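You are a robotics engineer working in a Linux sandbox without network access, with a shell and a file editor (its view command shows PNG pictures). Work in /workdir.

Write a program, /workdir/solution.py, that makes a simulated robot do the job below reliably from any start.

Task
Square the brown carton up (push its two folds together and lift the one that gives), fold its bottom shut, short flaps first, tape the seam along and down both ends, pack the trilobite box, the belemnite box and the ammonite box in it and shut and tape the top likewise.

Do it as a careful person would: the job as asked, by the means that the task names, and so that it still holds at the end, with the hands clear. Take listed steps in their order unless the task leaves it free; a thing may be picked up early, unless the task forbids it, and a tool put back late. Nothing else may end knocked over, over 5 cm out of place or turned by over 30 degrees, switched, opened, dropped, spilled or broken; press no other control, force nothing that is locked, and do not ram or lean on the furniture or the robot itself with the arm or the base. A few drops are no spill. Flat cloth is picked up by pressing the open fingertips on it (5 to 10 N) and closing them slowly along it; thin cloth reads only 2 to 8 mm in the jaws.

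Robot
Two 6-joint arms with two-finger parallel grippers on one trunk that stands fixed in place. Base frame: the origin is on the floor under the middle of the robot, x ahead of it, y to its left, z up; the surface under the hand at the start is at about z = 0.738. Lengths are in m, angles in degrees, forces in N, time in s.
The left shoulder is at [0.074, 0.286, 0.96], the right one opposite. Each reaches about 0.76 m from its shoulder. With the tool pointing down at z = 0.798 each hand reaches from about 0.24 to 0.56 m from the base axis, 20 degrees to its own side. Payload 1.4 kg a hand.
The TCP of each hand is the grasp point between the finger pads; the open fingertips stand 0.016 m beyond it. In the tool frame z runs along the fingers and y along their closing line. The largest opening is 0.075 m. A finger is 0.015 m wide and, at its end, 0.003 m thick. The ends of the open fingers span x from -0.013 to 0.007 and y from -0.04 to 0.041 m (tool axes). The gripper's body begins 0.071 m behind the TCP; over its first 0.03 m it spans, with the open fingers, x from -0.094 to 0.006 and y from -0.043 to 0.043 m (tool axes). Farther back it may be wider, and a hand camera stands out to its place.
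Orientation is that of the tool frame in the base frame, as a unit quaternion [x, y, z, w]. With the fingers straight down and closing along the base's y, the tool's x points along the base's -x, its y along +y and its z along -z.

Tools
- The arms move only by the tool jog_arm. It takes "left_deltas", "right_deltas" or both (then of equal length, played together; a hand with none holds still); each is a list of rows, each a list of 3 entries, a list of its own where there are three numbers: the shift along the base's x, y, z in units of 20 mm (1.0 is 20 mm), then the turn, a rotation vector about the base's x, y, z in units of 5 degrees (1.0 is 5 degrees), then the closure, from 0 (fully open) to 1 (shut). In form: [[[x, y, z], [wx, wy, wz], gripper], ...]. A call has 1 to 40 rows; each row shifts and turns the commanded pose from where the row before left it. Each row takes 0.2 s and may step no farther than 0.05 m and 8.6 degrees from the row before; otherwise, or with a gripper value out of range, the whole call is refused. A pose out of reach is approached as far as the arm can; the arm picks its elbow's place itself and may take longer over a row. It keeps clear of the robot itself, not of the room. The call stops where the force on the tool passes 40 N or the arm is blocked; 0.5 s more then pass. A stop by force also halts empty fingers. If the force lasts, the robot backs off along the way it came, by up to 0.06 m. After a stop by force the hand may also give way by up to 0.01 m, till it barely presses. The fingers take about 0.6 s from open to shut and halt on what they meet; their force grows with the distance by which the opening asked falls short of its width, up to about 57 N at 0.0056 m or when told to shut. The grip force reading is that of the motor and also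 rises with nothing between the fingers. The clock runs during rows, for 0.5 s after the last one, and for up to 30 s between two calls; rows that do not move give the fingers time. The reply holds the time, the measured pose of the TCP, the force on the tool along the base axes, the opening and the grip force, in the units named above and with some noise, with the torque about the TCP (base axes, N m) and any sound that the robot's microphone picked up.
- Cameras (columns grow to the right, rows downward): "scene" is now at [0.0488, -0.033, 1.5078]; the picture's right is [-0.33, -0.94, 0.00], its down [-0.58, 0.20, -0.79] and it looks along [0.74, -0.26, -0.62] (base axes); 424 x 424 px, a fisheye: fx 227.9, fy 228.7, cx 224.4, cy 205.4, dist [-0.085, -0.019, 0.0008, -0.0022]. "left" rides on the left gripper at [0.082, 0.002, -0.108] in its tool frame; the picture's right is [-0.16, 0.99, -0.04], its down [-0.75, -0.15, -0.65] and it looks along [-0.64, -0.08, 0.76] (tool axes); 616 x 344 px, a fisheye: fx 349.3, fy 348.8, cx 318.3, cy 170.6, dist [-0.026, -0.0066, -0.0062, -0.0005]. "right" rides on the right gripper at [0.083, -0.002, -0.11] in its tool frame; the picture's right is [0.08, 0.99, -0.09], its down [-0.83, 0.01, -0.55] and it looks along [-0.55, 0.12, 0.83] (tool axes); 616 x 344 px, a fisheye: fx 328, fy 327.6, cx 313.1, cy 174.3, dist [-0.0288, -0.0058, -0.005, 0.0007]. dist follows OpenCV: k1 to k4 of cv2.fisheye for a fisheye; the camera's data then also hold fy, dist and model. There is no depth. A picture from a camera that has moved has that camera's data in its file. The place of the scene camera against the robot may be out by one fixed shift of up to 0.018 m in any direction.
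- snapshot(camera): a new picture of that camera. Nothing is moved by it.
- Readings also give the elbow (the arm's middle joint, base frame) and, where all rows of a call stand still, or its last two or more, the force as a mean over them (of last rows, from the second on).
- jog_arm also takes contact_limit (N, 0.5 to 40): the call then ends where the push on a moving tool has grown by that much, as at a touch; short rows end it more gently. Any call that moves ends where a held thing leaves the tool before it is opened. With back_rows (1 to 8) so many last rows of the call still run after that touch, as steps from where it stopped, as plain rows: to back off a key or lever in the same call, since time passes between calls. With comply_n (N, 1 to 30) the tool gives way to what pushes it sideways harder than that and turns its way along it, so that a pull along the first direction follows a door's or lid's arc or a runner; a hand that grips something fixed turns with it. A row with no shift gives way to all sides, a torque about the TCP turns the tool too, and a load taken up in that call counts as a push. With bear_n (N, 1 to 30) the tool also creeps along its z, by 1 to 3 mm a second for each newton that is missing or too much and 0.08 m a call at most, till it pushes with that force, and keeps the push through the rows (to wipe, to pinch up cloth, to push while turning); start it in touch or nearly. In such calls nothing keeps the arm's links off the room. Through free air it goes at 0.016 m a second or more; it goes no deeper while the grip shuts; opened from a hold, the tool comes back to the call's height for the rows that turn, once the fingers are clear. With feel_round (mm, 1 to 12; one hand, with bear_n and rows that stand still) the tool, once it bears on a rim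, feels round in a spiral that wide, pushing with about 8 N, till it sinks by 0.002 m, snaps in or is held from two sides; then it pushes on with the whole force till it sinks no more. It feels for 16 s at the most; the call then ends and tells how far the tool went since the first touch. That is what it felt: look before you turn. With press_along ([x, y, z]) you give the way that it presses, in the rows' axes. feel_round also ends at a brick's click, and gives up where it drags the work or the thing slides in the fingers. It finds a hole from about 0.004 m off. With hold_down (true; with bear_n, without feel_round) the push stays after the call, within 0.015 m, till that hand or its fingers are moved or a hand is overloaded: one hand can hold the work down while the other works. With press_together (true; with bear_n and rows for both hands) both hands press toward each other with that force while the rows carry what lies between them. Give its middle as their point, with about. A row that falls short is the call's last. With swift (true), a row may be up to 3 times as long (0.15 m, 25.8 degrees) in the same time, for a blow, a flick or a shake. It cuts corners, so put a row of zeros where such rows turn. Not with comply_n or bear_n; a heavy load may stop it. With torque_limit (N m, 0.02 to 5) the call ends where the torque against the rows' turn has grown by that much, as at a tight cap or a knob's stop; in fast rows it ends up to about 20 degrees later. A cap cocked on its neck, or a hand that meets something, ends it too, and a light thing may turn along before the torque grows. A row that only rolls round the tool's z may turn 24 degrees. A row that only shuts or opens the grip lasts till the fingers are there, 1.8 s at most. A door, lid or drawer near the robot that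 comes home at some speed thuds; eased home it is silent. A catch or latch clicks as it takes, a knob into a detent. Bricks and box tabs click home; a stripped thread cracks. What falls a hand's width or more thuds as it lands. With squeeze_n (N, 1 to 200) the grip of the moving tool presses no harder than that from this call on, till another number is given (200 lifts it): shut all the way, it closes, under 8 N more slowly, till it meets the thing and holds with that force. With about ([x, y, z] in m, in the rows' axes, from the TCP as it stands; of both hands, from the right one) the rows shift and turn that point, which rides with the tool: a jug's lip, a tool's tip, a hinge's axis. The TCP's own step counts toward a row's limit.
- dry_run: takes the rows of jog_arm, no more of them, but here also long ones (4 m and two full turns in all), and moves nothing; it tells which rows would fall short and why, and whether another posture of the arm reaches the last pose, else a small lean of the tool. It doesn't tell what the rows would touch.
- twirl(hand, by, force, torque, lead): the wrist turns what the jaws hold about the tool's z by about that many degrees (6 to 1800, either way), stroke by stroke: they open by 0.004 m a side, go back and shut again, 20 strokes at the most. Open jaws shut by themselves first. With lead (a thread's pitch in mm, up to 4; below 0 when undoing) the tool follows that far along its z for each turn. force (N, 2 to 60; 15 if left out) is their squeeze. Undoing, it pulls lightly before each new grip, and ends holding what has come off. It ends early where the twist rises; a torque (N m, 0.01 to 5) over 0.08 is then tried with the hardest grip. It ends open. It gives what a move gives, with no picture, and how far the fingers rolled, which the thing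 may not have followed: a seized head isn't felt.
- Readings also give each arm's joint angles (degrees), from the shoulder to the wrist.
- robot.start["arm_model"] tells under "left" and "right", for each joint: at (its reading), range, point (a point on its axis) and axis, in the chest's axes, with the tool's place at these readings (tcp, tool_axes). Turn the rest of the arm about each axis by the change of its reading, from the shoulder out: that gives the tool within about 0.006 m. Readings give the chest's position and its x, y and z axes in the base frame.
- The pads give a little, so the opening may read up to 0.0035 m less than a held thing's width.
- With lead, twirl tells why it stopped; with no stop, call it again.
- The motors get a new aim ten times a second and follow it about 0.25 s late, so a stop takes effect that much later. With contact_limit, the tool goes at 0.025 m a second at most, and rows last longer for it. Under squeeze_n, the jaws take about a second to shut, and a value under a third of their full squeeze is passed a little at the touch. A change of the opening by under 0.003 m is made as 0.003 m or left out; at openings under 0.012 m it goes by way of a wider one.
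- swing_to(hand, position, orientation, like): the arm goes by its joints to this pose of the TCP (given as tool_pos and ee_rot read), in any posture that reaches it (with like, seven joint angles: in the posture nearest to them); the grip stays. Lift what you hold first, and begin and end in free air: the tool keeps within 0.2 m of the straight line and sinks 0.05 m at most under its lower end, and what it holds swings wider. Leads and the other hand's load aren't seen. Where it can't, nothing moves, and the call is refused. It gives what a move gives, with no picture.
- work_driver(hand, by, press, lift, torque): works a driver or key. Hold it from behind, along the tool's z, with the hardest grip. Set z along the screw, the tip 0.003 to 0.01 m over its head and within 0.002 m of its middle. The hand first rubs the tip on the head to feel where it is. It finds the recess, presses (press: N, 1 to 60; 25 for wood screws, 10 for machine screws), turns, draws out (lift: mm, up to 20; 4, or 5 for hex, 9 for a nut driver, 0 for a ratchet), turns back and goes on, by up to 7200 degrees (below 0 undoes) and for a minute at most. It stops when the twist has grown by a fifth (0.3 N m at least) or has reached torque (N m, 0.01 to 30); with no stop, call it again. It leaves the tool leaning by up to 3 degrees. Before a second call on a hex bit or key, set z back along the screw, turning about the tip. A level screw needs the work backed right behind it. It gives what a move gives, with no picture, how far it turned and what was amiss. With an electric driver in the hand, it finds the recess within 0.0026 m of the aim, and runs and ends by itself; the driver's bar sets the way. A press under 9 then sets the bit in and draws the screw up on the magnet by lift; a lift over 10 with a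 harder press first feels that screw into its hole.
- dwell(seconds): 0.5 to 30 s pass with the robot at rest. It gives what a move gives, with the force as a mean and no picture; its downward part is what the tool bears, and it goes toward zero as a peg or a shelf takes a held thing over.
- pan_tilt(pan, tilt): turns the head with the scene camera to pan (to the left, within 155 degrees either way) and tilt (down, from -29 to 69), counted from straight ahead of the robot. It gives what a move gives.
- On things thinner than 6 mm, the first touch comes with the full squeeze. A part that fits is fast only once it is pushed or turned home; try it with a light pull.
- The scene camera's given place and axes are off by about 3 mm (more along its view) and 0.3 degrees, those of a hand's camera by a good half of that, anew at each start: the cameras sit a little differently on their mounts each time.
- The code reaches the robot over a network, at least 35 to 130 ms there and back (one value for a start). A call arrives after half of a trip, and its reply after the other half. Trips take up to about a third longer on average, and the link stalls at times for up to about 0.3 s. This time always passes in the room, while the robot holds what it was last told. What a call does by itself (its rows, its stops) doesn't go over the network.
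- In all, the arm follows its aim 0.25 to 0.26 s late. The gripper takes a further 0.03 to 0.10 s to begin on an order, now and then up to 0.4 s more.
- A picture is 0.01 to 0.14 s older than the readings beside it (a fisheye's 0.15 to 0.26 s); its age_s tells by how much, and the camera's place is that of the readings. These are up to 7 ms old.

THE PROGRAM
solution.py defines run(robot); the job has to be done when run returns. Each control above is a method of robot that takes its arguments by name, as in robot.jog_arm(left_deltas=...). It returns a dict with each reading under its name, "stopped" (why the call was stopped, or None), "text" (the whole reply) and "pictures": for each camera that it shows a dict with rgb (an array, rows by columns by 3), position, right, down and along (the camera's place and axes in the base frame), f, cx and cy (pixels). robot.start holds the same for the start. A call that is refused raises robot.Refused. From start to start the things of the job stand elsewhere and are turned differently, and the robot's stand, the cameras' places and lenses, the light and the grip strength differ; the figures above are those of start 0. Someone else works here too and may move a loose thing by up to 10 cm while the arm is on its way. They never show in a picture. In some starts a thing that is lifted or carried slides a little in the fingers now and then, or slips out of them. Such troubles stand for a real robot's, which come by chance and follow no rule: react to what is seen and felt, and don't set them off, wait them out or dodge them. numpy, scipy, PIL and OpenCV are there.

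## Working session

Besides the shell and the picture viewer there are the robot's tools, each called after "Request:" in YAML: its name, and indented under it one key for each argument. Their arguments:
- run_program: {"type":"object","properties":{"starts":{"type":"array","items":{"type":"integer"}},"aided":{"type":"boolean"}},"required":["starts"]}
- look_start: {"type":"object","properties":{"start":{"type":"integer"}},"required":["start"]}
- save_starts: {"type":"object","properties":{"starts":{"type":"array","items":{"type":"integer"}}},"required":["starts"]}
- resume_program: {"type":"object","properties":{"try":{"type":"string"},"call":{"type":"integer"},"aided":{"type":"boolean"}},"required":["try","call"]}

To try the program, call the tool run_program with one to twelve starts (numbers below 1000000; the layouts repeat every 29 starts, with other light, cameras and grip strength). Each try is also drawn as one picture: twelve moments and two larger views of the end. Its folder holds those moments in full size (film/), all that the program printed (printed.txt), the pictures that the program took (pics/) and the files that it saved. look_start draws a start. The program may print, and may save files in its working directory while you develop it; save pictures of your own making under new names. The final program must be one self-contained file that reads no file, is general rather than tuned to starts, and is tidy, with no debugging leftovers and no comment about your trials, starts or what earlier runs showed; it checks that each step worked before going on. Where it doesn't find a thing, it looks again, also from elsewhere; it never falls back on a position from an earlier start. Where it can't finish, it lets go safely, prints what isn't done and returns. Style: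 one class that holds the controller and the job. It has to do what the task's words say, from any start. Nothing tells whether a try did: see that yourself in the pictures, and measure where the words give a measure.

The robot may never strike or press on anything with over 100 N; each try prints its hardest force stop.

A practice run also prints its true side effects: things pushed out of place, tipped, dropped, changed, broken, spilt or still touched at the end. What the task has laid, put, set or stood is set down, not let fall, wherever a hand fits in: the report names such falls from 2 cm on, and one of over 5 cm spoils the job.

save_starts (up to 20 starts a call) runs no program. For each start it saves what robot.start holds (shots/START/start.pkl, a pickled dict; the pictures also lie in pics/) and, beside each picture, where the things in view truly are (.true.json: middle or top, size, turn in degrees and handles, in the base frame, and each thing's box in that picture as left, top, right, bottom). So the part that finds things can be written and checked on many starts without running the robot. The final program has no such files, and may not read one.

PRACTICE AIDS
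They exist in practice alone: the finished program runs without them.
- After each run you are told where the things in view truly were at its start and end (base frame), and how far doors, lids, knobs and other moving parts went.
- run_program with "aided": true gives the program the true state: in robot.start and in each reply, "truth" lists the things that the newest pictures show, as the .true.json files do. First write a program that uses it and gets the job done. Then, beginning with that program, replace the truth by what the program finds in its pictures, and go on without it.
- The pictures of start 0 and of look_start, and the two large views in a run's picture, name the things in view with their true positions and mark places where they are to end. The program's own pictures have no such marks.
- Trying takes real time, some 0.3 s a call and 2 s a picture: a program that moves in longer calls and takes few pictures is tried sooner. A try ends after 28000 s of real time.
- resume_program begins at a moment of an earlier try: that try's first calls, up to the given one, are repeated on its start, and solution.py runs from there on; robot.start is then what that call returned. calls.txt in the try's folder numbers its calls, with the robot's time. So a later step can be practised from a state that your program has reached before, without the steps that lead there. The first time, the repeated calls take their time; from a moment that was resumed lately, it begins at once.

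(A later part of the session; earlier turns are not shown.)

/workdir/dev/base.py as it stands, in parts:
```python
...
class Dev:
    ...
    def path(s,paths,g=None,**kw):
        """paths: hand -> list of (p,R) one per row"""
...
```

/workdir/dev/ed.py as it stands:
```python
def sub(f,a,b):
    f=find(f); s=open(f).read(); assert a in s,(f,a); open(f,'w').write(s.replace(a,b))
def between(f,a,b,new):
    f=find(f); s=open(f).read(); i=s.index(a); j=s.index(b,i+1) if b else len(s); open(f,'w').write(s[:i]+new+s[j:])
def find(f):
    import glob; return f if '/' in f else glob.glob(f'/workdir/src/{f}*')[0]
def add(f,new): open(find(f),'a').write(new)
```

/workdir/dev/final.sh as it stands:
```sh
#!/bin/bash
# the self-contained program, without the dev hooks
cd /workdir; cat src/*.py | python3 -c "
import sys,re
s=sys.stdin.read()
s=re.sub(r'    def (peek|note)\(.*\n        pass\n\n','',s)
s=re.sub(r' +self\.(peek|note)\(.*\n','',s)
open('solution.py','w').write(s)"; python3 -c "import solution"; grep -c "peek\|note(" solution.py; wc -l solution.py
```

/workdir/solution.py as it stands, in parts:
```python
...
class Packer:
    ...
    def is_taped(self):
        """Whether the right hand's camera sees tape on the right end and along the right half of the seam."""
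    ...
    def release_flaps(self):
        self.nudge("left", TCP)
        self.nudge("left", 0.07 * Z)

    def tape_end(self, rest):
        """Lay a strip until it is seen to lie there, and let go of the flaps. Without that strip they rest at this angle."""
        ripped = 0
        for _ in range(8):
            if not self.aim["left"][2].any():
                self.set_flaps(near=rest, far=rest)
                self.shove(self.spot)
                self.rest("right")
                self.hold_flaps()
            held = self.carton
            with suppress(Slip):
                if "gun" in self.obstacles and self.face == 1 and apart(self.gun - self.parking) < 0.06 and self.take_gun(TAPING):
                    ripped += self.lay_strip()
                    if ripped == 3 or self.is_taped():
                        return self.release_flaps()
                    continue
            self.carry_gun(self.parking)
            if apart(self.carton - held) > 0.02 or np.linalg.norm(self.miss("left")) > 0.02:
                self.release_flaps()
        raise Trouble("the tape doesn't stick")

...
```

```bash
cd /workdir && sed -n 436,500p src/p_tape.py; grep -n -B1 -A12 "def stripe" src/*.py; grep -n "TAPED" src/*.py | head -3
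```

```text
                        self.turn_gun_over()
                elif self.move_gun(place):
                    return self.doubted.clear()
                self.doubted.append(sighting)
        raise Trouble("the tape gun can't be brought to its place")

    def roller_pose(self, x, y, z, pitch=90, push=TCP):
        """The roller's place by the carton's rim, the right hand's axes and its push."""
        return (at(self.carton, x, y, self.form.rim + z),
                rot("z", self.carton[3] - 90) @ rot("y", pitch) @ rot("x", 90) @ TAPING_AXES,
                frame(self.carton)[1] @ push)

    def roll(self, *stops, step=0.008):
        """Lead the gun's roller through these stops; True if tape is heard coming off the roll."""
        self.move("right", *[self.roller_pose(*stop) for stop in stops], point=NOSE, step=step, turn=3)
        return "rip" in str(self.reading.get("heard"))

    def roller_place(self):
        """Where the roller is in the carton's frame. The carton may have given way to it."""
        self.track()
        return (self.pose("right", NOSE)[0] - at(self.carton, 0, 0, self.form.rim)) @ frame(self.carton)[1]

    def check_hold(self):
        """A roller that meets the table beside the carton shows that the gun has slid through the fingers: put it back."""
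        early = self.miss("right", NOSE)[2]
        if early > 0.015:
            slide = min(early + 0.025, 0.1)
            self.roll((0, -0.17, slide - 0.04), step=0.015)
            self.cargo["right"][:, :3] += slide * TAPING_AXES[0]
            self.load["right"] = GUN_WEIGHT, self.load["right"][1] + slide * TAPING_AXES[0]
            self.put_gun(self.parking, TAPING - [slide, 0, 0, 0, 0, 0])
            raise Slip("the gun slides in the fingers")

    def tape_wall(self):
        """Roll tape up the right end; return how far aside the roller has to be aimed, and where the top begins."""
        for aside in (0, -0.014, 0.014, -0.028):
            self.roll((aside, -0.13, -0.052), step=0.015)
            self.check_hold()
            self.settle("right", point=NOSE, within=0.003)
            ripped = self.roll(*[(aside, -0.116, -0.052, 90, 6.5 * Y)] * 2, step=0.006)
            x = aside + np.clip(0.7 * self.miss("right", NOSE) @ self.outward("near"), -0.008, 0.008)
            self.track()
            if self.roll((x, -0.116, -0.028, 90, 6.5 * Y), step=0.006) or ripped:
                edge = np.clip(self.roller_place()[1] + 0.019, -0.105, -0.085)
                self.roll((x, -0.116, -0.004, 90, 6.5 * Y), step=0.004)
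                return aside, edge
        return None

    def tape_top(self, aside, edge):
        """Roll tape from the right end to past the middle of the seam, and pull the gun back so that it cuts."""
        self.roll((aside, -0.118, 0.005), (aside, -0.118, 0.03), step=0.012)
        for edge in edge + np.array([0, 0.012, 0.024]):
            self.track()
            self.roll((aside, edge, 0.03, 85), step=0.012)
            self.settle("right", point=NOSE, within=0.003)
            self.roll((aside, edge, 0.016, 85, -7 * Z), step=0.005)
            miss = self.miss("right", NOSE) @ frame(self.carton)[1]
            if miss[2] > -0.018:
                break
            self.roll((aside, -0.125, 0.03, 85))
        x = aside - np.clip(0.7 * miss[0], -0.008, 0.008)
        ripped = self.roll((x, edge + 0.01, 0.016, 85, Y - 7 * Z), (x, 0.012, 0.016, 85, Y - 7 * Z), step=0.01)
        self.roll((x, 0.012, 0.016, 85), (x, 0.012, 0.03, 85), (x, -0.04, 0.13, 85), step=0.02)
        return ripped

src/n_look.py-340-
src/n_look.py:341:    def stripe(self, view, line):
src/n_look.py-342-        """How much warmer the carton's colour is than on either side, at those points of a line that are in view."""
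src/n_look.py-343-        pixels = project(view, at(self.carton, line + grid([-0.006, 0.006, -0.048, -0.04, 0.04, 0.048], [0], [0])[:, None]))
src/n_look.py-344-        middle, *sides = (sample(cv2.blur(view["tint"], (3, 3)), pixels) @ WARM).reshape(3, 2, -1).mean(1)
src/n_look.py-345-        seen = sample(view["clear"], pixels).reshape(3, 2, -1).min(1) > 0.5
src/n_look.py-346-        return np.where(seen[1:], middle - sides, np.inf).min(0)[seen[0] & seen[1:].any(0)]
src/n_look.py-347-
src/n_look.py-348-    def room(self, places, outline, *skip):
src/n_look.py-349-        """How far an outline at these places stays from the other things, and how far within the felt."""
src/n_look.py-350-        points = at_all(places, outline)
src/n_look.py-351-        boxes = [box for name, own in self.obstacles.items() if name not in ("table", *skip) for box in own]
src/n_look.py-352-        outer, inner = (np.array([box_distance(points, (centre, axes, half * [1, 1, k])) for centre, axes, half in boxes])
src/n_look.py-353-                        for k in (1, 20))
src/d_ways.py:6:WARM, TAPED = np.array([1, 0, -1]), 0.18
src/n_look.py:339:        return middle > max(sides) + TAPED
src/p_tape.py:521:        self.note(max(stripes, key=lambda stripe: (stripe > TAPED).sum()))
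```

```bash
cd /workdir && cat > /tmp/c.py <<'E'
import glob,cv2,json,os,numpy as np
ims=[]
def add(f):
    im=cv2.imread(f)
    im=cv2.resize(im[100:260,160:320],(400,400),interpolation=cv2.INTER_CUBIC)
    cv2.putText(im,f[-26:],(2,14),0,.5,(0,255,255),1); ims.append(im)
for n in (225,229,231,234,260,264,266,269,296,300,302,305): add(f'runs/162_start500193/pics/{n}_scene.png')
cv2.imwrite('/tmp/c.png',np.vstack([np.hstack(ims[i:i+4]) for i in range(0,len(ims),4)]))
E
python3 /tmp/c.py
```

```text
(no output)
```

View /tmp/c.png

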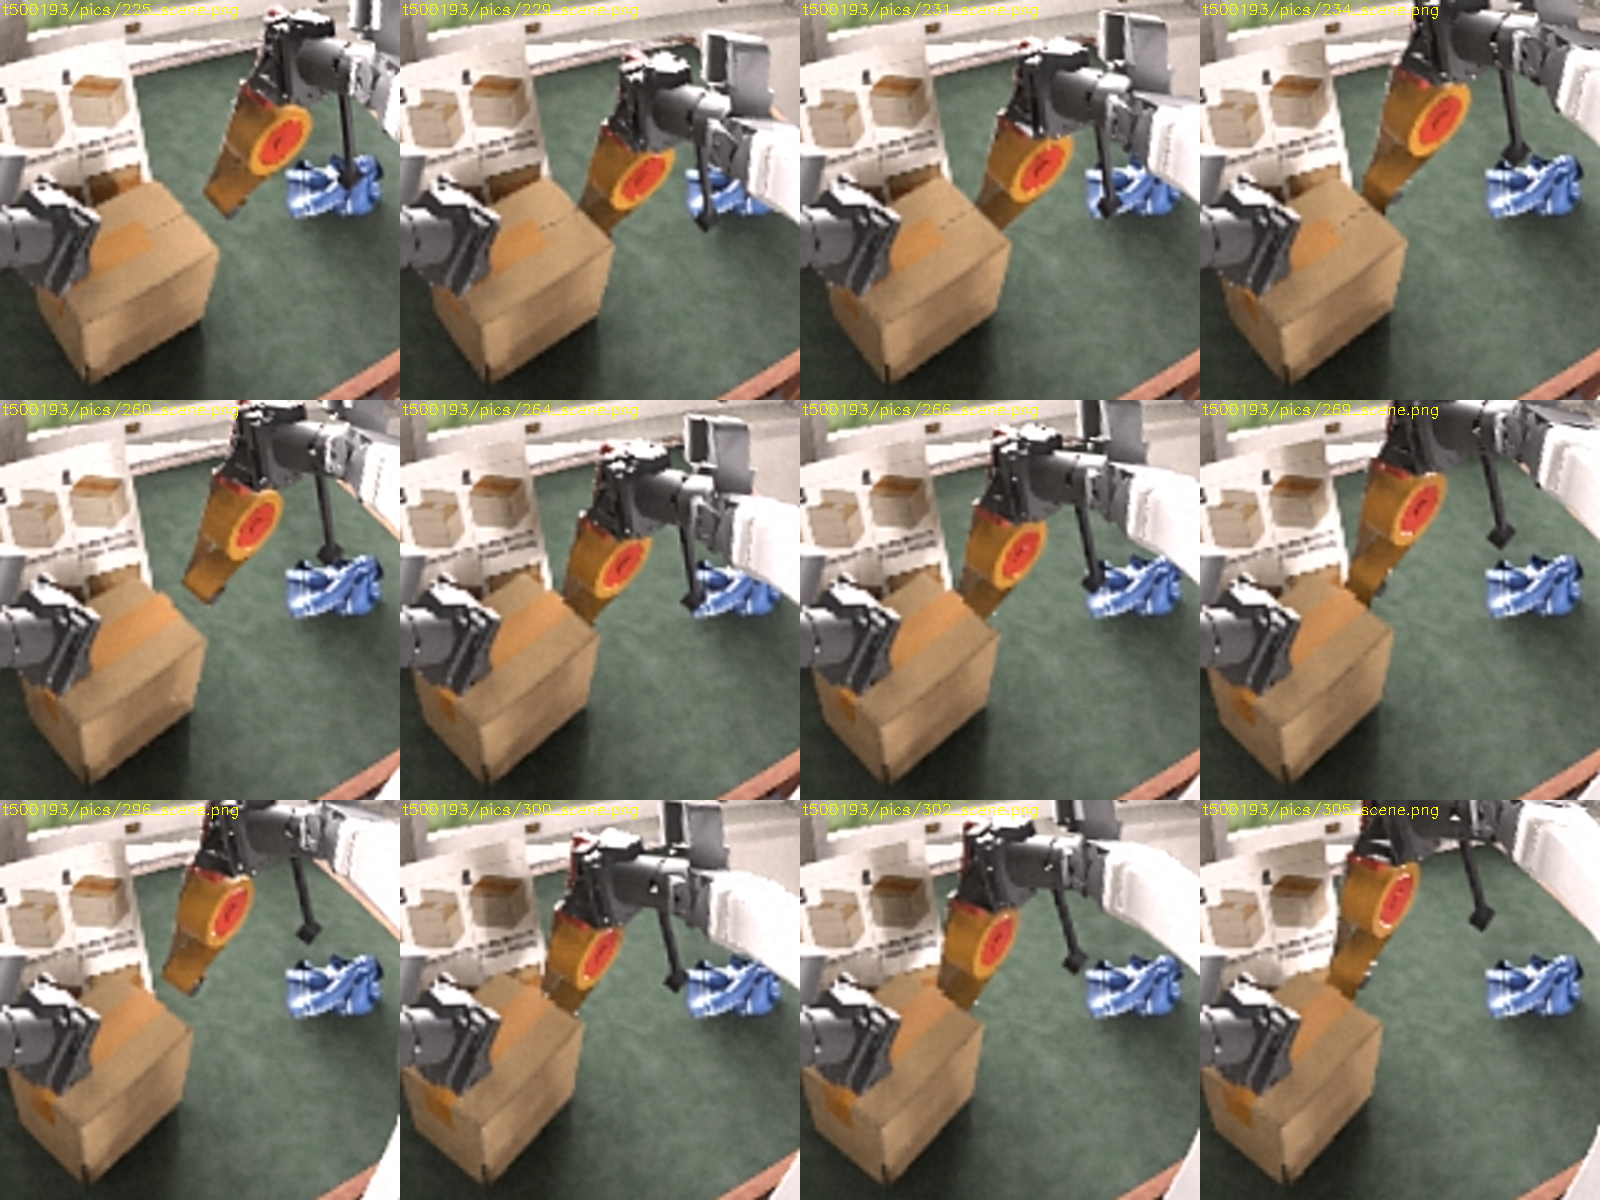

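```bash
cd /workdir && python3 - <<'E'
import sys; sys.path.insert(0,'dev')
from ed import *
sub('p','''                    if ripped == 3 or self.is_taped():
                        return self.release_flaps()
                    continue
''','''                    if not self.is_taped():
                        if ripped < 4:
                            continue
                        print("A strip of tape was heard going on four times, but isn't seen along its whole length.")
                    return self.release_flaps()
''')
E
python3 dev/wrap.py; dev/final.sh; awk 'length>130' solution.py | wc -l; diff /tmp/final_161.py solution.py; cp solution.py /tmp/final_163.py
```

```text
0
2381 solution.py
0
2114,2116c2114,2118
<                     if ripped == 3 or self.is_taped():
<                         return self.release_flaps()
<                     continue
---
>                     if not self.is_taped():
>                         if ripped < 4:
>                             continue
>                         print("A strip of tape was heard going on four times, but isn't seen along its whole length.")
>                     return self.release_flaps()
```

Request:
run_program:
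  starts: [500209,500210,500211,500212,500213,500214,500215,500216,500217,500218,500219,500222]

```text
start 500209: the program ran to its end; ended at 1030 s after 531 calls; force stops 0; side effects: none; picture: runs/163_start500209/film.png
truly, at the start (base frame, m): brown carton middle [0.4, -0.171, 0.749], turned -100.0 degrees; trilobite box middle [0.297, 0.035, 0.773], turned 91.0 degrees; brown carton inside top [0.361, -0.163, 0.821], turned -100.0 degrees; belemnite box middle [0.461, 0.043, 0.773], turned -99.0 degrees; ammonite box middle [0.377, 0.035, 0.773], turned 169.0 degrees; brown carton back wall middle [0.375, -0.308, 0.758], turned to 178.0 degrees (shut 90.0, open 0.0); brown carton back bottom flap middle [0.295, -0.294, 0.758], turned to 0.0 degrees (shut 90.0, open 0.0); loan board middle [0.377, 0.035, 0.753], turned 90.0 degrees; brown carton back top flap middle [0.455, -0.323, 0.758], turned to 0.0 degrees (shut 90.0, open 0.0); brown carton front bottom flap middle [0.32, -0.156, 0.749], turned to 0.0 degrees (shut 90.0, open 0.0); brown carton left bottom flap middle [0.329, -0.127, 0.755], turned to 0.0 degrees (shut 90.0, open 0.0); brown carton left wall middle [0.405, -0.141, 0.755], turned to 2.0 degrees (shut 90.0, open 0.0); brown carton front top flap middle [0.48, -0.185, 0.749], turned to 0.0 degrees (shut 90.0, open 0.0); brown carton left top flap middle [0.481, -0.155, 0.755], turned to 0.0 degrees (shut 90.0, open 0.0); red tape gun middle [0.407, -0.552, 0.776], turned -6.0 degrees; carton leaflet middle [0.721, -0.25, 0.88], turned -82.0 degrees
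truly, at the end (base frame, m): brown carton middle [0.524, -0.184, 0.795], turned -80.0 degrees; belemnite box middle [0.486, -0.256, 0.773], turned 8.0 degrees; ammonite box middle [0.469, -0.198, 0.769], turned 9.0 degrees; red tape gun middle [0.41, -0.557, 0.776], turned -7.0 degrees; brown carton right top flap middle [0.464, -0.264, 0.837], turned to 90.0 degrees (shut 90.0, open 0.0); brown carton right wall middle [0.471, -0.299, 0.795], turned to 87.8 degrees (shut 90.0, open 0.0); brown carton back top flap middle [0.419, -0.208, 0.84], turned to 90.3 degrees (shut 90.0, open 0.0); brown carton back wall middle [0.384, -0.214, 0.795], turned to 92.2 degrees (shut 90.0, open 0.0); brown carton front top flap middle [0.489, -0.19, 0.84], turned to 90.3 degrees (shut 90.0, open 0.0); brown carton left wall middle [0.437, -0.099, 0.795], turned to 87.8 degrees (shut 90.0, open 0.0)
truly, parts that move: brown carton back wall turns from 90 (shut) to 0 (open) degrees: 178 at the start, 45 to 178 on the way, 92.2 at the end; brown carton back bottom flap turns from 90 (shut) to 0 (open) degrees: 0 at the start, -7 to 90.4 on the way, 90 at the end; brown carton back top flap turns from 90 (shut) to 0 (open) degrees: 0 at the start, -8.3 to 90.4 on the way, 90.3 at the end; brown carton front bottom flap turns from 90 (shut) to 0 (open) degrees: 0 at the start, 0 to 90.4 on the way, 90 at the end; brown carton left bottom flap turns from 90 (shut) to 0 (open) degrees: 0 at the start, 0 to 107.7 on the way, 89.7 at the end; brown carton left wall turns from 90 (shut) to 0 (open) degrees: 2 at the start, 2 to 135 on the way, 87.8 at the end; brown carton front top flap turns from 90 (shut) to 0 (open) degrees: 0 at the start, -3.6 to 90.4 on the way, 90.3 at the end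; brown carton left top flap turns from 90 (shut) to 0 (open) degrees: 0 at the start, 0 to 114.2 on the way, 90 at the end

start 500210: the program ran to its end; ended at 1067 s after 559 calls; force stops 0; side effects: none; picture: runs/163_start500210/film.png
truly, at the start (base frame, m): brown carton middle [0.45, 0.003, 0.751], turned 0.0 degrees; trilobite box middle [0.471, 0.222, 0.775], turned -5.0 degrees; brown carton inside top [0.451, -0.036, 0.823], turned 0.0 degrees; belemnite box middle [0.387, 0.216, 0.775], turned 88.0 degrees; ammonite box middle [0.561, 0.201, 0.775], turned 104.0 degrees; brown carton left bottom flap middle [0.421, -0.074, 0.758], turned to 0.0 degrees (shut 90.0, open 0.0); brown carton left wall middle [0.42, 0.003, 0.758], turned to 2.0 degrees (shut 90.0, open 0.0); brown carton front bottom flap middle [0.451, -0.078, 0.751], turned to 0.0 degrees (shut 90.0, open 0.0); loan board middle [0.473, 0.211, 0.755], turned -88.0 degrees; brown carton left top flap middle [0.42, 0.081, 0.758], turned to 0.0 degrees (shut 90.0, open 0.0); brown carton front top flap middle [0.45, 0.085, 0.751], turned to 0.0 degrees (shut 90.0, open 0.0); brown carton back bottom flap middle [0.591, -0.077, 0.76], turned to 0.0 degrees (shut 90.0, open 0.0); brown carton back wall middle [0.59, 0.004, 0.76], turned to 178.0 degrees (shut 90.0, open 0.0); brown carton back top flap middle [0.59, 0.086, 0.76], turned to 0.0 degrees (shut 90.0, open 0.0); red tape gun middle [0.474, -0.429, 0.779], turned -15.0 degrees
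truly, at the end (base frame, m): brown carton middle [0.542, -0.19, 0.797], turned -84.0 degrees; ammonite box middle [0.492, -0.198, 0.771], turned 6.0 degrees; red tape gun middle [0.475, -0.428, 0.779], turned -14.0 degrees; brown carton right top flap middle [0.478, -0.266, 0.839], turned to 90.0 degrees (shut 90.0, open 0.0); brown carton right wall middle [0.483, -0.301, 0.797], turned to 88.2 degrees (shut 90.0, open 0.0); brown carton back top flap middle [0.435, -0.206, 0.843], turned to 90.3 degrees (shut 90.0, open 0.0); brown carton back wall middle [0.4, -0.21, 0.797], turned to 91.8 degrees (shut 90.0, open 0.0); brown carton front top flap middle [0.507, -0.194, 0.843], turned to 90.3 degrees (shut 90.0, open 0.0); loan board middle [0.473, 0.211, 0.756], turned -88.0 degrees; brown carton left top flap middle [0.465, -0.134, 0.839], turned to 90.0 degrees (shut 90.0, open 0.0)
truly, parts that move: brown carton left bottom flap turns from 90 (shut) to 0 (open) degrees: 0 at the start, 0 to 110.7 on the way, 89.7 at the end; brown carton left wall turns from 90 (shut) to 0 (open) degrees: 2 at the start, 2 to 135 on the way, 88.2 at the end; brown carton front bottom flap turns from 90 (shut) to 0 (open) degrees: 0 at the start, -0.2 to 90.4 on the way, 90 at the end; brown carton left top flap turns from 90 (shut) to 0 (open) degrees: 0 at the start, 0 to 108.4 on the way, 90 at the end; brown carton front top flap turns from 90 (shut) to 0 (open) degrees: 0 at the start, -2.5 to 90.4 on the way, 90.3 at the end; brown carton back bottom flap turns from 90 (shut) to 0 (open) degrees: 0 at the start, -6.7 to 90.4 on the way, 90 at the end; brown carton back wall turns from 90 (shut) to 0 (open) degrees: 178 at the start, 45 to 178 on the way, 91.8 at the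 end; brown carton back top flap turns from 90 (shut) to 0 (open) degrees: 0 at the start, -5.5 to 90.4 on the way, 90.3 at the end

start 500211: the program ran to its end; ended at 1078 s after 556 calls; force stops 0; side effects: none; picture: runs/163_start500211/film.png
truly, at the start (base frame, m): brown carton middle [0.356, -0.187, 0.747], turned -85.0 degrees; trilobite box middle [0.32, 0.047, 0.772], turned 100.0 degrees; brown carton inside top [0.316, -0.19, 0.819], turned -85.0 degrees; belemnite box middle [0.244, 0.003, 0.772], turned -57.0 degrees; ammonite box middle [0.406, 0.095, 0.772], turned -65.0 degrees; brown carton back wall middle [0.368, -0.326, 0.756], turned to 178.0 degrees (shut 90.0, open 0.0); loan board middle [0.32, 0.047, 0.751], turned 120.0 degrees; brown carton back top flap middle [0.449, -0.319, 0.756], turned to 0.0 degrees (shut 90.0, open 0.0); brown carton back bottom flap middle [0.287, -0.333, 0.756], turned to 0.0 degrees (shut 90.0, open 0.0); brown carton left wall middle [0.353, -0.157, 0.754], turned to 2.0 degrees (shut 90.0, open 0.0); brown carton front top flap middle [0.437, -0.18, 0.747], turned to 0.0 degrees (shut 90.0, open 0.0); brown carton left top flap middle [0.43, -0.15, 0.754], turned to 0.0 degrees (shut 90.0, open 0.0); brown carton front bottom flap middle [0.275, -0.194, 0.747], turned to 0.0 degrees (shut 90.0, open 0.0); brown carton left bottom flap middle [0.276, -0.164, 0.754], turned to 0.0 degrees (shut 90.0, open 0.0); carton leaflet middle [0.671, -0.286, 0.878], turned -82.0 degrees; red tape gun middle [0.333, -0.55, 0.774], turned 15.0 degrees
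truly, at the end (base frame, m): brown carton middle [0.504, -0.197, 0.793], turned -81.0 degrees; ammonite box middle [0.461, -0.208, 0.769], turned -172.0 degrees; red tape gun middle [0.33, -0.548, 0.774], turned 15.0 degrees; brown carton right top flap middle [0.443, -0.273, 0.835], turned to 90.0 degrees (shut 90.0, open 0.0); brown carton right wall middle [0.448, -0.308, 0.793], turned to 90.0 degrees (shut 90.0, open 0.0); brown carton back top flap middle [0.397, -0.213, 0.838], turned to 90.3 degrees (shut 90.0, open 0.0); brown carton back wall middle [0.362, -0.218, 0.793], turned to 90.0 degrees (shut 90.0, open 0.0); brown carton front top flap middle [0.469, -0.202, 0.838], turned to 90.3 degrees (shut 90.0, open 0.0); brown carton left top flap middle [0.423, -0.142, 0.835], turned to 90.0 degrees (shut 90.0, open 0.0); brown carton left wall middle [0.418, -0.107, 0.793], turned to 90.0 degrees (shut 90.0, open 0.0)
truly, parts that move: brown carton back wall turns from 90 (shut) to 0 (open) degrees: 178 at the start, 45 to 178 on the way, 90 at the end; brown carton back top flap turns from 90 (shut) to 0 (open) degrees: 0 at the start, -7.2 to 90.4 on the way, 90.3 at the end; brown carton back bottom flap turns from 90 (shut) to 0 (open) degrees: 0 at the start, -13.4 to 90.4 on the way, 90 at the end; brown carton left wall turns from 90 (shut) to 0 (open) degrees: 2 at the start, 2 to 135 on the way, 90 at the end; brown carton front top flap turns from 90 (shut) to 0 (open) degrees: 0 at the start, -2.5 to 90.4 on the way, 90.3 at the end; brown carton left top flap turns from 90 (shut) to 0 (open) degrees: 0 at the start, 0 to 107.6 on the way, 90 at the end; brown carton front bottom flap turns from 90 (shut) to 0 (open) degrees: 0 at the start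, -0.5 to 90.4 on the way, 90 at the end; brown carton left bottom flap turns from 90 (shut) to 0 (open) degrees: 0 at the start, -0.9 to 113.1 on the way, 89.7 at the end

start 500212: the program ran to its end; ended at 1024 s after 542 calls; force stops 0; side effects: none; picture: runs/163_start500212/film.png
truly, at the start (base frame, m): brown carton middle [0.386, -0.104, 0.735], turned -110.0 degrees; trilobite box middle [0.505, 0.149, 0.76], turned 149.0 degrees; brown carton inside top [0.348, -0.091, 0.807], turned -110.0 degrees; belemnite box middle [0.593, 0.187, 0.76], turned -56.0 degrees; ammonite box middle [0.415, 0.118, 0.76], turned -57.0 degrees; loan board middle [0.505, 0.149, 0.739], turned 108.0 degrees; brown carton left bottom flap middle [0.323, -0.05, 0.741], turned to 0.0 degrees (shut 90.0, open 0.0); brown carton front bottom flap middle [0.309, -0.077, 0.735], turned to 0.0 degrees (shut 90.0, open 0.0); brown carton back bottom flap middle [0.262, -0.209, 0.744], turned to 0.0 degrees (shut 90.0, open 0.0); brown carton left wall middle [0.396, -0.076, 0.741], turned to 2.0 degrees (shut 90.0, open 0.0); brown carton back wall middle [0.339, -0.236, 0.744], turned to 178.0 degrees (shut 90.0, open 0.0); brown carton left top flap middle [0.469, -0.102, 0.741], turned to 0.0 degrees (shut 90.0, open 0.0); brown carton front top flap middle [0.462, -0.132, 0.735], turned to 0.0 degrees (shut 90.0, open 0.0); brown carton back top flap middle [0.415, -0.264, 0.744], turned to 0.0 degrees (shut 90.0, open 0.0)
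truly, at the end (base frame, m): brown carton middle [0.532, -0.192, 0.781], turned -86.0 degrees; ammonite box middle [0.477, -0.197, 0.756], turned 3.0 degrees; brown carton right top flap middle [0.464, -0.265, 0.822], turned to 90.0 degrees (shut 90.0, open 0.0); red tape gun middle [0.464, -0.522, 0.762], turned 9.0 degrees; brown carton right wall middle [0.467, -0.3, 0.781], turned to 88.2 degrees (shut 90.0, open 0.0); brown carton back top flap middle [0.425, -0.203, 0.826], turned to 90.3 degrees (shut 90.0, open 0.0); brown carton back wall middle [0.389, -0.205, 0.781], turned to 91.8 degrees (shut 90.0, open 0.0); brown carton front top flap middle [0.496, -0.194, 0.826], turned to 90.3 degrees (shut 90.0, open 0.0); brown carton back bottom flap middle [0.425, -0.203, 0.735], turned to 90.0 degrees (shut 90.0, open 0.0); brown carton left top flap middle [0.457, -0.133, 0.822], turned to 90.0 degrees (shut 90.0, open 0.0)
truly, parts that move: brown carton left bottom flap turns from 90 (shut) to 0 (open) degrees: 0 at the start, 0 to 109.8 on the way, 89.7 at the end; brown carton front bottom flap turns from 90 (shut) to 0 (open) degrees: 0 at the start, 0 to 90.4 on the way, 90 at the end; brown carton back bottom flap turns from 90 (shut) to 0 (open) degrees: 0 at the start, -5.9 to 90.4 on the way, 90 at the end; brown carton left wall turns from 90 (shut) to 0 (open) degrees: 2 at the start, 2 to 135 on the way, 88.2 at the end; brown carton back wall turns from 90 (shut) to 0 (open) degrees: 178 at the start, 45 to 178 on the way, 91.8 at the end; brown carton left top flap turns from 90 (shut) to 0 (open) degrees: 0 at the start, 0 to 112.4 on the way, 90 at the end; brown carton front top flap turns from 90 (shut) to 0 (open) degrees: 0 at the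 start, -2.8 to 90.4 on the way, 90.3 at the end; brown carton back top flap turns from 90 (shut) to 0 (open) degrees: 0 at the start, -7.6 to 90.4 on the way, 90.3 at the end

start 500213: the program ran to its end; ended at 1062 s after 577 calls; force stops 0; side effects: none; picture: runs/163_start500213/film.png
truly, at the start (base frame, m): brown carton middle [0.41, -0.29, 0.751], turned -88.0 degrees; trilobite box middle [0.61, -0.058, 0.775], turned -110.0 degrees; brown carton inside top [0.371, -0.291, 0.823], turned -88.0 degrees; belemnite box middle [0.546, 0.08, 0.775], turned 1.0 degrees; ammonite box middle [0.577, 0.014, 0.775], turned -153.0 degrees; brown carton left bottom flap middle [0.332, -0.263, 0.757], turned to 0.0 degrees (shut 90.0, open 0.0); brown carton front bottom flap middle [0.329, -0.293, 0.751], turned to 0.0 degrees (shut 90.0, open 0.0); brown carton left wall middle [0.409, -0.26, 0.757], turned to 2.0 degrees (shut 90.0, open 0.0); brown carton left top flap middle [0.487, -0.257, 0.757], turned to 0.0 degrees (shut 90.0, open 0.0); brown carton back bottom flap middle [0.334, -0.433, 0.76], turned to 0.0 degrees (shut 90.0, open 0.0); brown carton front top flap middle [0.492, -0.287, 0.751], turned to 0.0 degrees (shut 90.0, open 0.0); brown carton back wall middle [0.415, -0.43, 0.76], turned to 178.0 degrees (shut 90.0, open 0.0); brown carton back top flap middle [0.496, -0.427, 0.76], turned to 0.0 degrees (shut 90.0, open 0.0); loan board middle [0.577, 0.014, 0.756], turned 28.0 degrees; red tape gun middle [0.441, -0.618, 0.778], turned 3.0 degrees
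truly, at the end (base frame, m): brown carton middle [0.528, -0.192, 0.797], turned -82.0 degrees; belemnite box middle [0.481, -0.265, 0.773], turned -176.0 degrees; ammonite box middle [0.471, -0.203, 0.77], turned 8.0 degrees; brown carton right top flap middle [0.465, -0.27, 0.838], turned to 90.0 degrees (shut 90.0, open 0.0); brown carton right wall middle [0.471, -0.306, 0.797], turned to 87.3 degrees (shut 90.0, open 0.0); brown carton back top flap middle [0.422, -0.213, 0.842], turned to 90.3 degrees (shut 90.0, open 0.0); brown carton back wall middle [0.387, -0.218, 0.797], turned to 92.7 degrees (shut 90.0, open 0.0); red tape gun middle [0.443, -0.618, 0.778], turned 3.0 degrees; brown carton right bottom flap middle [0.465, -0.271, 0.755], turned to 89.7 degrees (shut 90.0, open 0.0); brown carton front top flap middle [0.493, -0.197, 0.842], turned to 90.3 degrees (shut 90.0, open 0.0); brown carton back bottom flap middle [0.422, -0.213, 0.751], turned to 90.0 degrees (shut 90.0, open 0.0); brown carton left top flap middle [0.45, -0.139, 0.838], turned to 90.0 degrees (shut 90.0, open 0.0); brown carton left bottom flap middle [0.45, -0.139, 0.755], turned to 89.7 degrees (shut 90.0, open 0.0); brown carton left wall middle [0.443, -0.104, 0.797], turned to 87.3 degrees (shut 90.0, open 0.0)
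truly, parts that move: brown carton left bottom flap turns from 90 (shut) to 0 (open) degrees: 0 at the start, 0 to 109.1 on the way, 89.7 at the end; brown carton front bottom flap turns from 90 (shut) to 0 (open) degrees: 0 at the start, 0 to 90.4 on the way, 90 at the end; brown carton left wall turns from 90 (shut) to 0 (open) degrees: 2 at the start, 2 to 135 on the way, 87.3 at the end; brown carton left top flap turns from 90 (shut) to 0 (open) degrees: 0 at the start, 0 to 111.5 on the way, 90 at the end; brown carton back bottom flap turns from 90 (shut) to 0 (open) degrees: 0 at the start, -8.7 to 90.4 on the way, 90 at the end; brown carton front top flap turns from 90 (shut) to 0 (open) degrees: 0 at the start, -3.3 to 90.4 on the way, 90.3 at the end; brown carton back wall turns from 90 (shut) to 0 (open) degrees: 178 at the start, 45 to 178 on the way, 92.7 at the end; brown carton back top flap turns from 90 (shut) to 0 (open) degrees: 0 at the start, -6.1 to 90.4 on the way, 90.3 at the end

start 500214: the program ran to its end; ended at 1048 s after 565 calls; force stops 0; side effects: none; picture: runs/163_start500214/film.png
truly, at the start (base frame, m): brown carton middle [0.497, -0.268, 0.749], turned -67.0 degrees; trilobite box middle [0.589, -0.002, 0.773], turned 7.0 degrees; brown carton inside top [0.461, -0.283, 0.821], turned -67.0 degrees; belemnite box middle [0.587, -0.079, 0.773], turned -4.0 degrees; ammonite box middle [0.586, 0.095, 0.773], turned 169.0 degrees; brown carton left bottom flap middle [0.414, -0.27, 0.756], turned to 0.0 degrees (shut 90.0, open 0.0); brown carton front bottom flap middle [0.423, -0.3, 0.749], turned to 0.0 degrees (shut 90.0, open 0.0); brown carton left wall middle [0.486, -0.24, 0.756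], turned to 2.0 degrees (shut 90.0, open 0.0); brown carton back bottom flap middle [0.477, -0.428, 0.758], turned to 0.0 degrees (shut 90.0, open 0.0); brown carton left top flap middle [0.557, -0.21, 0.756], turned to 0.0 degrees (shut 90.0, open 0.0); brown carton front top flap middle [0.572, -0.236, 0.749], turned to 0.0 degrees (shut 90.0, open 0.0); brown carton back wall middle [0.552, -0.396, 0.758], turned to 178.0 degrees (shut 90.0, open 0.0); brown carton back top flap middle [0.627, -0.364, 0.758], turned to 0.0 degrees (shut 90.0, open 0.0); loan board middle [0.593, 0.009, 0.754], turned -177.0 degrees
truly, at the end (base frame, m): brown carton middle [0.532, -0.24, 0.795], turned -83.0 degrees; brown carton inside top [0.461, -0.248, 0.755], turned -83.0 degrees; ammonite box middle [0.477, -0.248, 0.768], turned 6.0 degrees; brown carton right top flap middle [0.468, -0.317, 0.837], turned to 90.0 degrees (shut 90.0, open 0.0); brown carton back top flap middle [0.426, -0.257, 0.841], turned to 90.3 degrees (shut 90.0, open 0.0); brown carton back wall middle [0.39, -0.262, 0.795], turned to 92.0 degrees (shut 90.0, open 0.0); brown carton right wall middle [0.473, -0.352, 0.795], turned to 88.0 degrees (shut 90.0, open 0.0); brown carton right bottom flap middle [0.468, -0.317, 0.753], turned to 89.7 degrees (shut 90.0, open 0.0); brown carton front top flap middle [0.497, -0.244, 0.841], turned to 90.3 degrees (shut 90.0, open 0.0); brown carton back bottom flap middle [0.426, -0.257, 0.749], turned to 90.0 degrees (shut 90.0, open 0.0); brown carton left top flap middle [0.454, -0.185, 0.837], turned to 90.0 degrees (shut 90.0, open 0.0); red tape gun middle [0.49, -0.642, 0.777], turned -9.0 degrees; brown carton left wall middle [0.449, -0.15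, 0.795], turned to 88.0 degrees (shut 90.0, open 0.0)
truly, parts that move: brown carton left bottom flap turns from 90 (shut) to 0 (open) degrees: 0 at the start, -0.8 to 111.8 on the way, 89.7 at the end; brown carton front bottom flap turns from 90 (shut) to 0 (open) degrees: 0 at the start, -1 to 90.4 on the way, 90 at the end; brown carton left wall turns from 90 (shut) to 0 (open) degrees: 2 at the start, 2 to 135 on the way, 88 at the end; brown carton back bottom flap turns from 90 (shut) to 0 (open) degrees: 0 at the start, -10.4 to 90.4 on the way, 90 at the end; brown carton left top flap turns from 90 (shut) to 0 (open) degrees: 0 at the start, 0 to 111.8 on the way, 90 at the end; brown carton front top flap turns from 90 (shut) to 0 (open) degrees: 0 at the start, -2.8 to 90.4 on the way, 90.3 at the end; brown carton back wall turns from 90 (shut) to 0 (open) degrees: 178 at the start, 45 to 178 on the way, 92 at the end; brown carton back top flap turns from 90 (shut) to 0 (open) degrees: 0 at the start, -9.6 to 90.4 on the way, 90.3 at the end

start 500215: the program ran to its end; ended at 1028 s after 543 calls; force stops 0; side effects: none; picture: runs/163_start500215/film.png
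truly, at the start (base frame, m): brown carton middle [0.433, -0.101, 0.736], turned -107.0 degrees; trilobite box middle [0.517, 0.255, 0.761], turned -25.0 degrees; brown carton inside top [0.395, -0.089, 0.807], turned -107.0 degrees; belemnite box middle [0.493, 0.19, 0.761], turned 155.0 degrees; ammonite box middle [0.427, 0.114, 0.761], turned -37.0 degrees; brown carton front bottom flap middle [0.355, -0.077, 0.736], turned to 0.0 degrees (shut 90.0, open 0.0); brown carton left bottom flap middle [0.368, -0.05, 0.742], turned to 0.0 degrees (shut 90.0, open 0.0); brown carton back bottom flap middle [0.315, -0.211, 0.745], turned to 0.0 degrees (shut 90.0, open 0.0); brown carton left wall middle [0.442, -0.072, 0.742], turned to 2.0 degrees (shut 90.0, open 0.0); brown carton right bottom flap middle [0.31, -0.241, 0.738], turned to -0.0 degrees (shut 90.0, open 0.0); brown carton back wall middle [0.393, -0.235, 0.745], turned to 178.0 degrees (shut 90.0, open 0.0); brown carton left top flap middle [0.516, -0.094, 0.742], turned to 0.0 degrees (shut 90.0, open 0.0); brown carton front top flap middle [0.511, -0.124, 0.736], turned to 0.0 degrees (shut 90.0, open 0.0); brown carton back top flap middle [0.471, -0.258, 0.745], turned to 0.0 degrees (shut 90.0, open 0.0); loan board middle [0.479, 0.193, 0.74], turned -29.0 degrees
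truly, at the end (base frame, m): brown carton middle [0.524, -0.186, 0.781], turned -83.0 degrees; ammonite box middle [0.47, -0.197, 0.756], turned -172.0 degrees; red tape gun middle [0.389, -0.52, 0.763], turned 2.0 degrees; brown carton right top flap middle [0.46, -0.263, 0.823], turned to 90.0 degrees (shut 90.0, open 0.0); brown carton right wall middle [0.465, -0.298, 0.781], turned to 87.6 degrees (shut 90.0, open 0.0); brown carton back top flap middle [0.418, -0.204, 0.827], turned to 90.3 degrees (shut 90.0, open 0.0); brown carton back wall middle [0.382, -0.209, 0.781], turned to 92.4 degrees (shut 90.0, open 0.0); brown carton front top flap middle [0.489, -0.19, 0.827], turned to 90.3 degrees (shut 90.0, open 0.0); brown carton left top flap middle [0.446, -0.131, 0.823], turned to 90.0 degrees (shut 90.0, open 0.0); loan board middle [0.479, 0.193, 0.74], turned -29.0 degrees; brown carton front bottom flap middle [0.489, -0.19, 0.736], turned to 90.0 degrees (shut 90.0, open 0.0)
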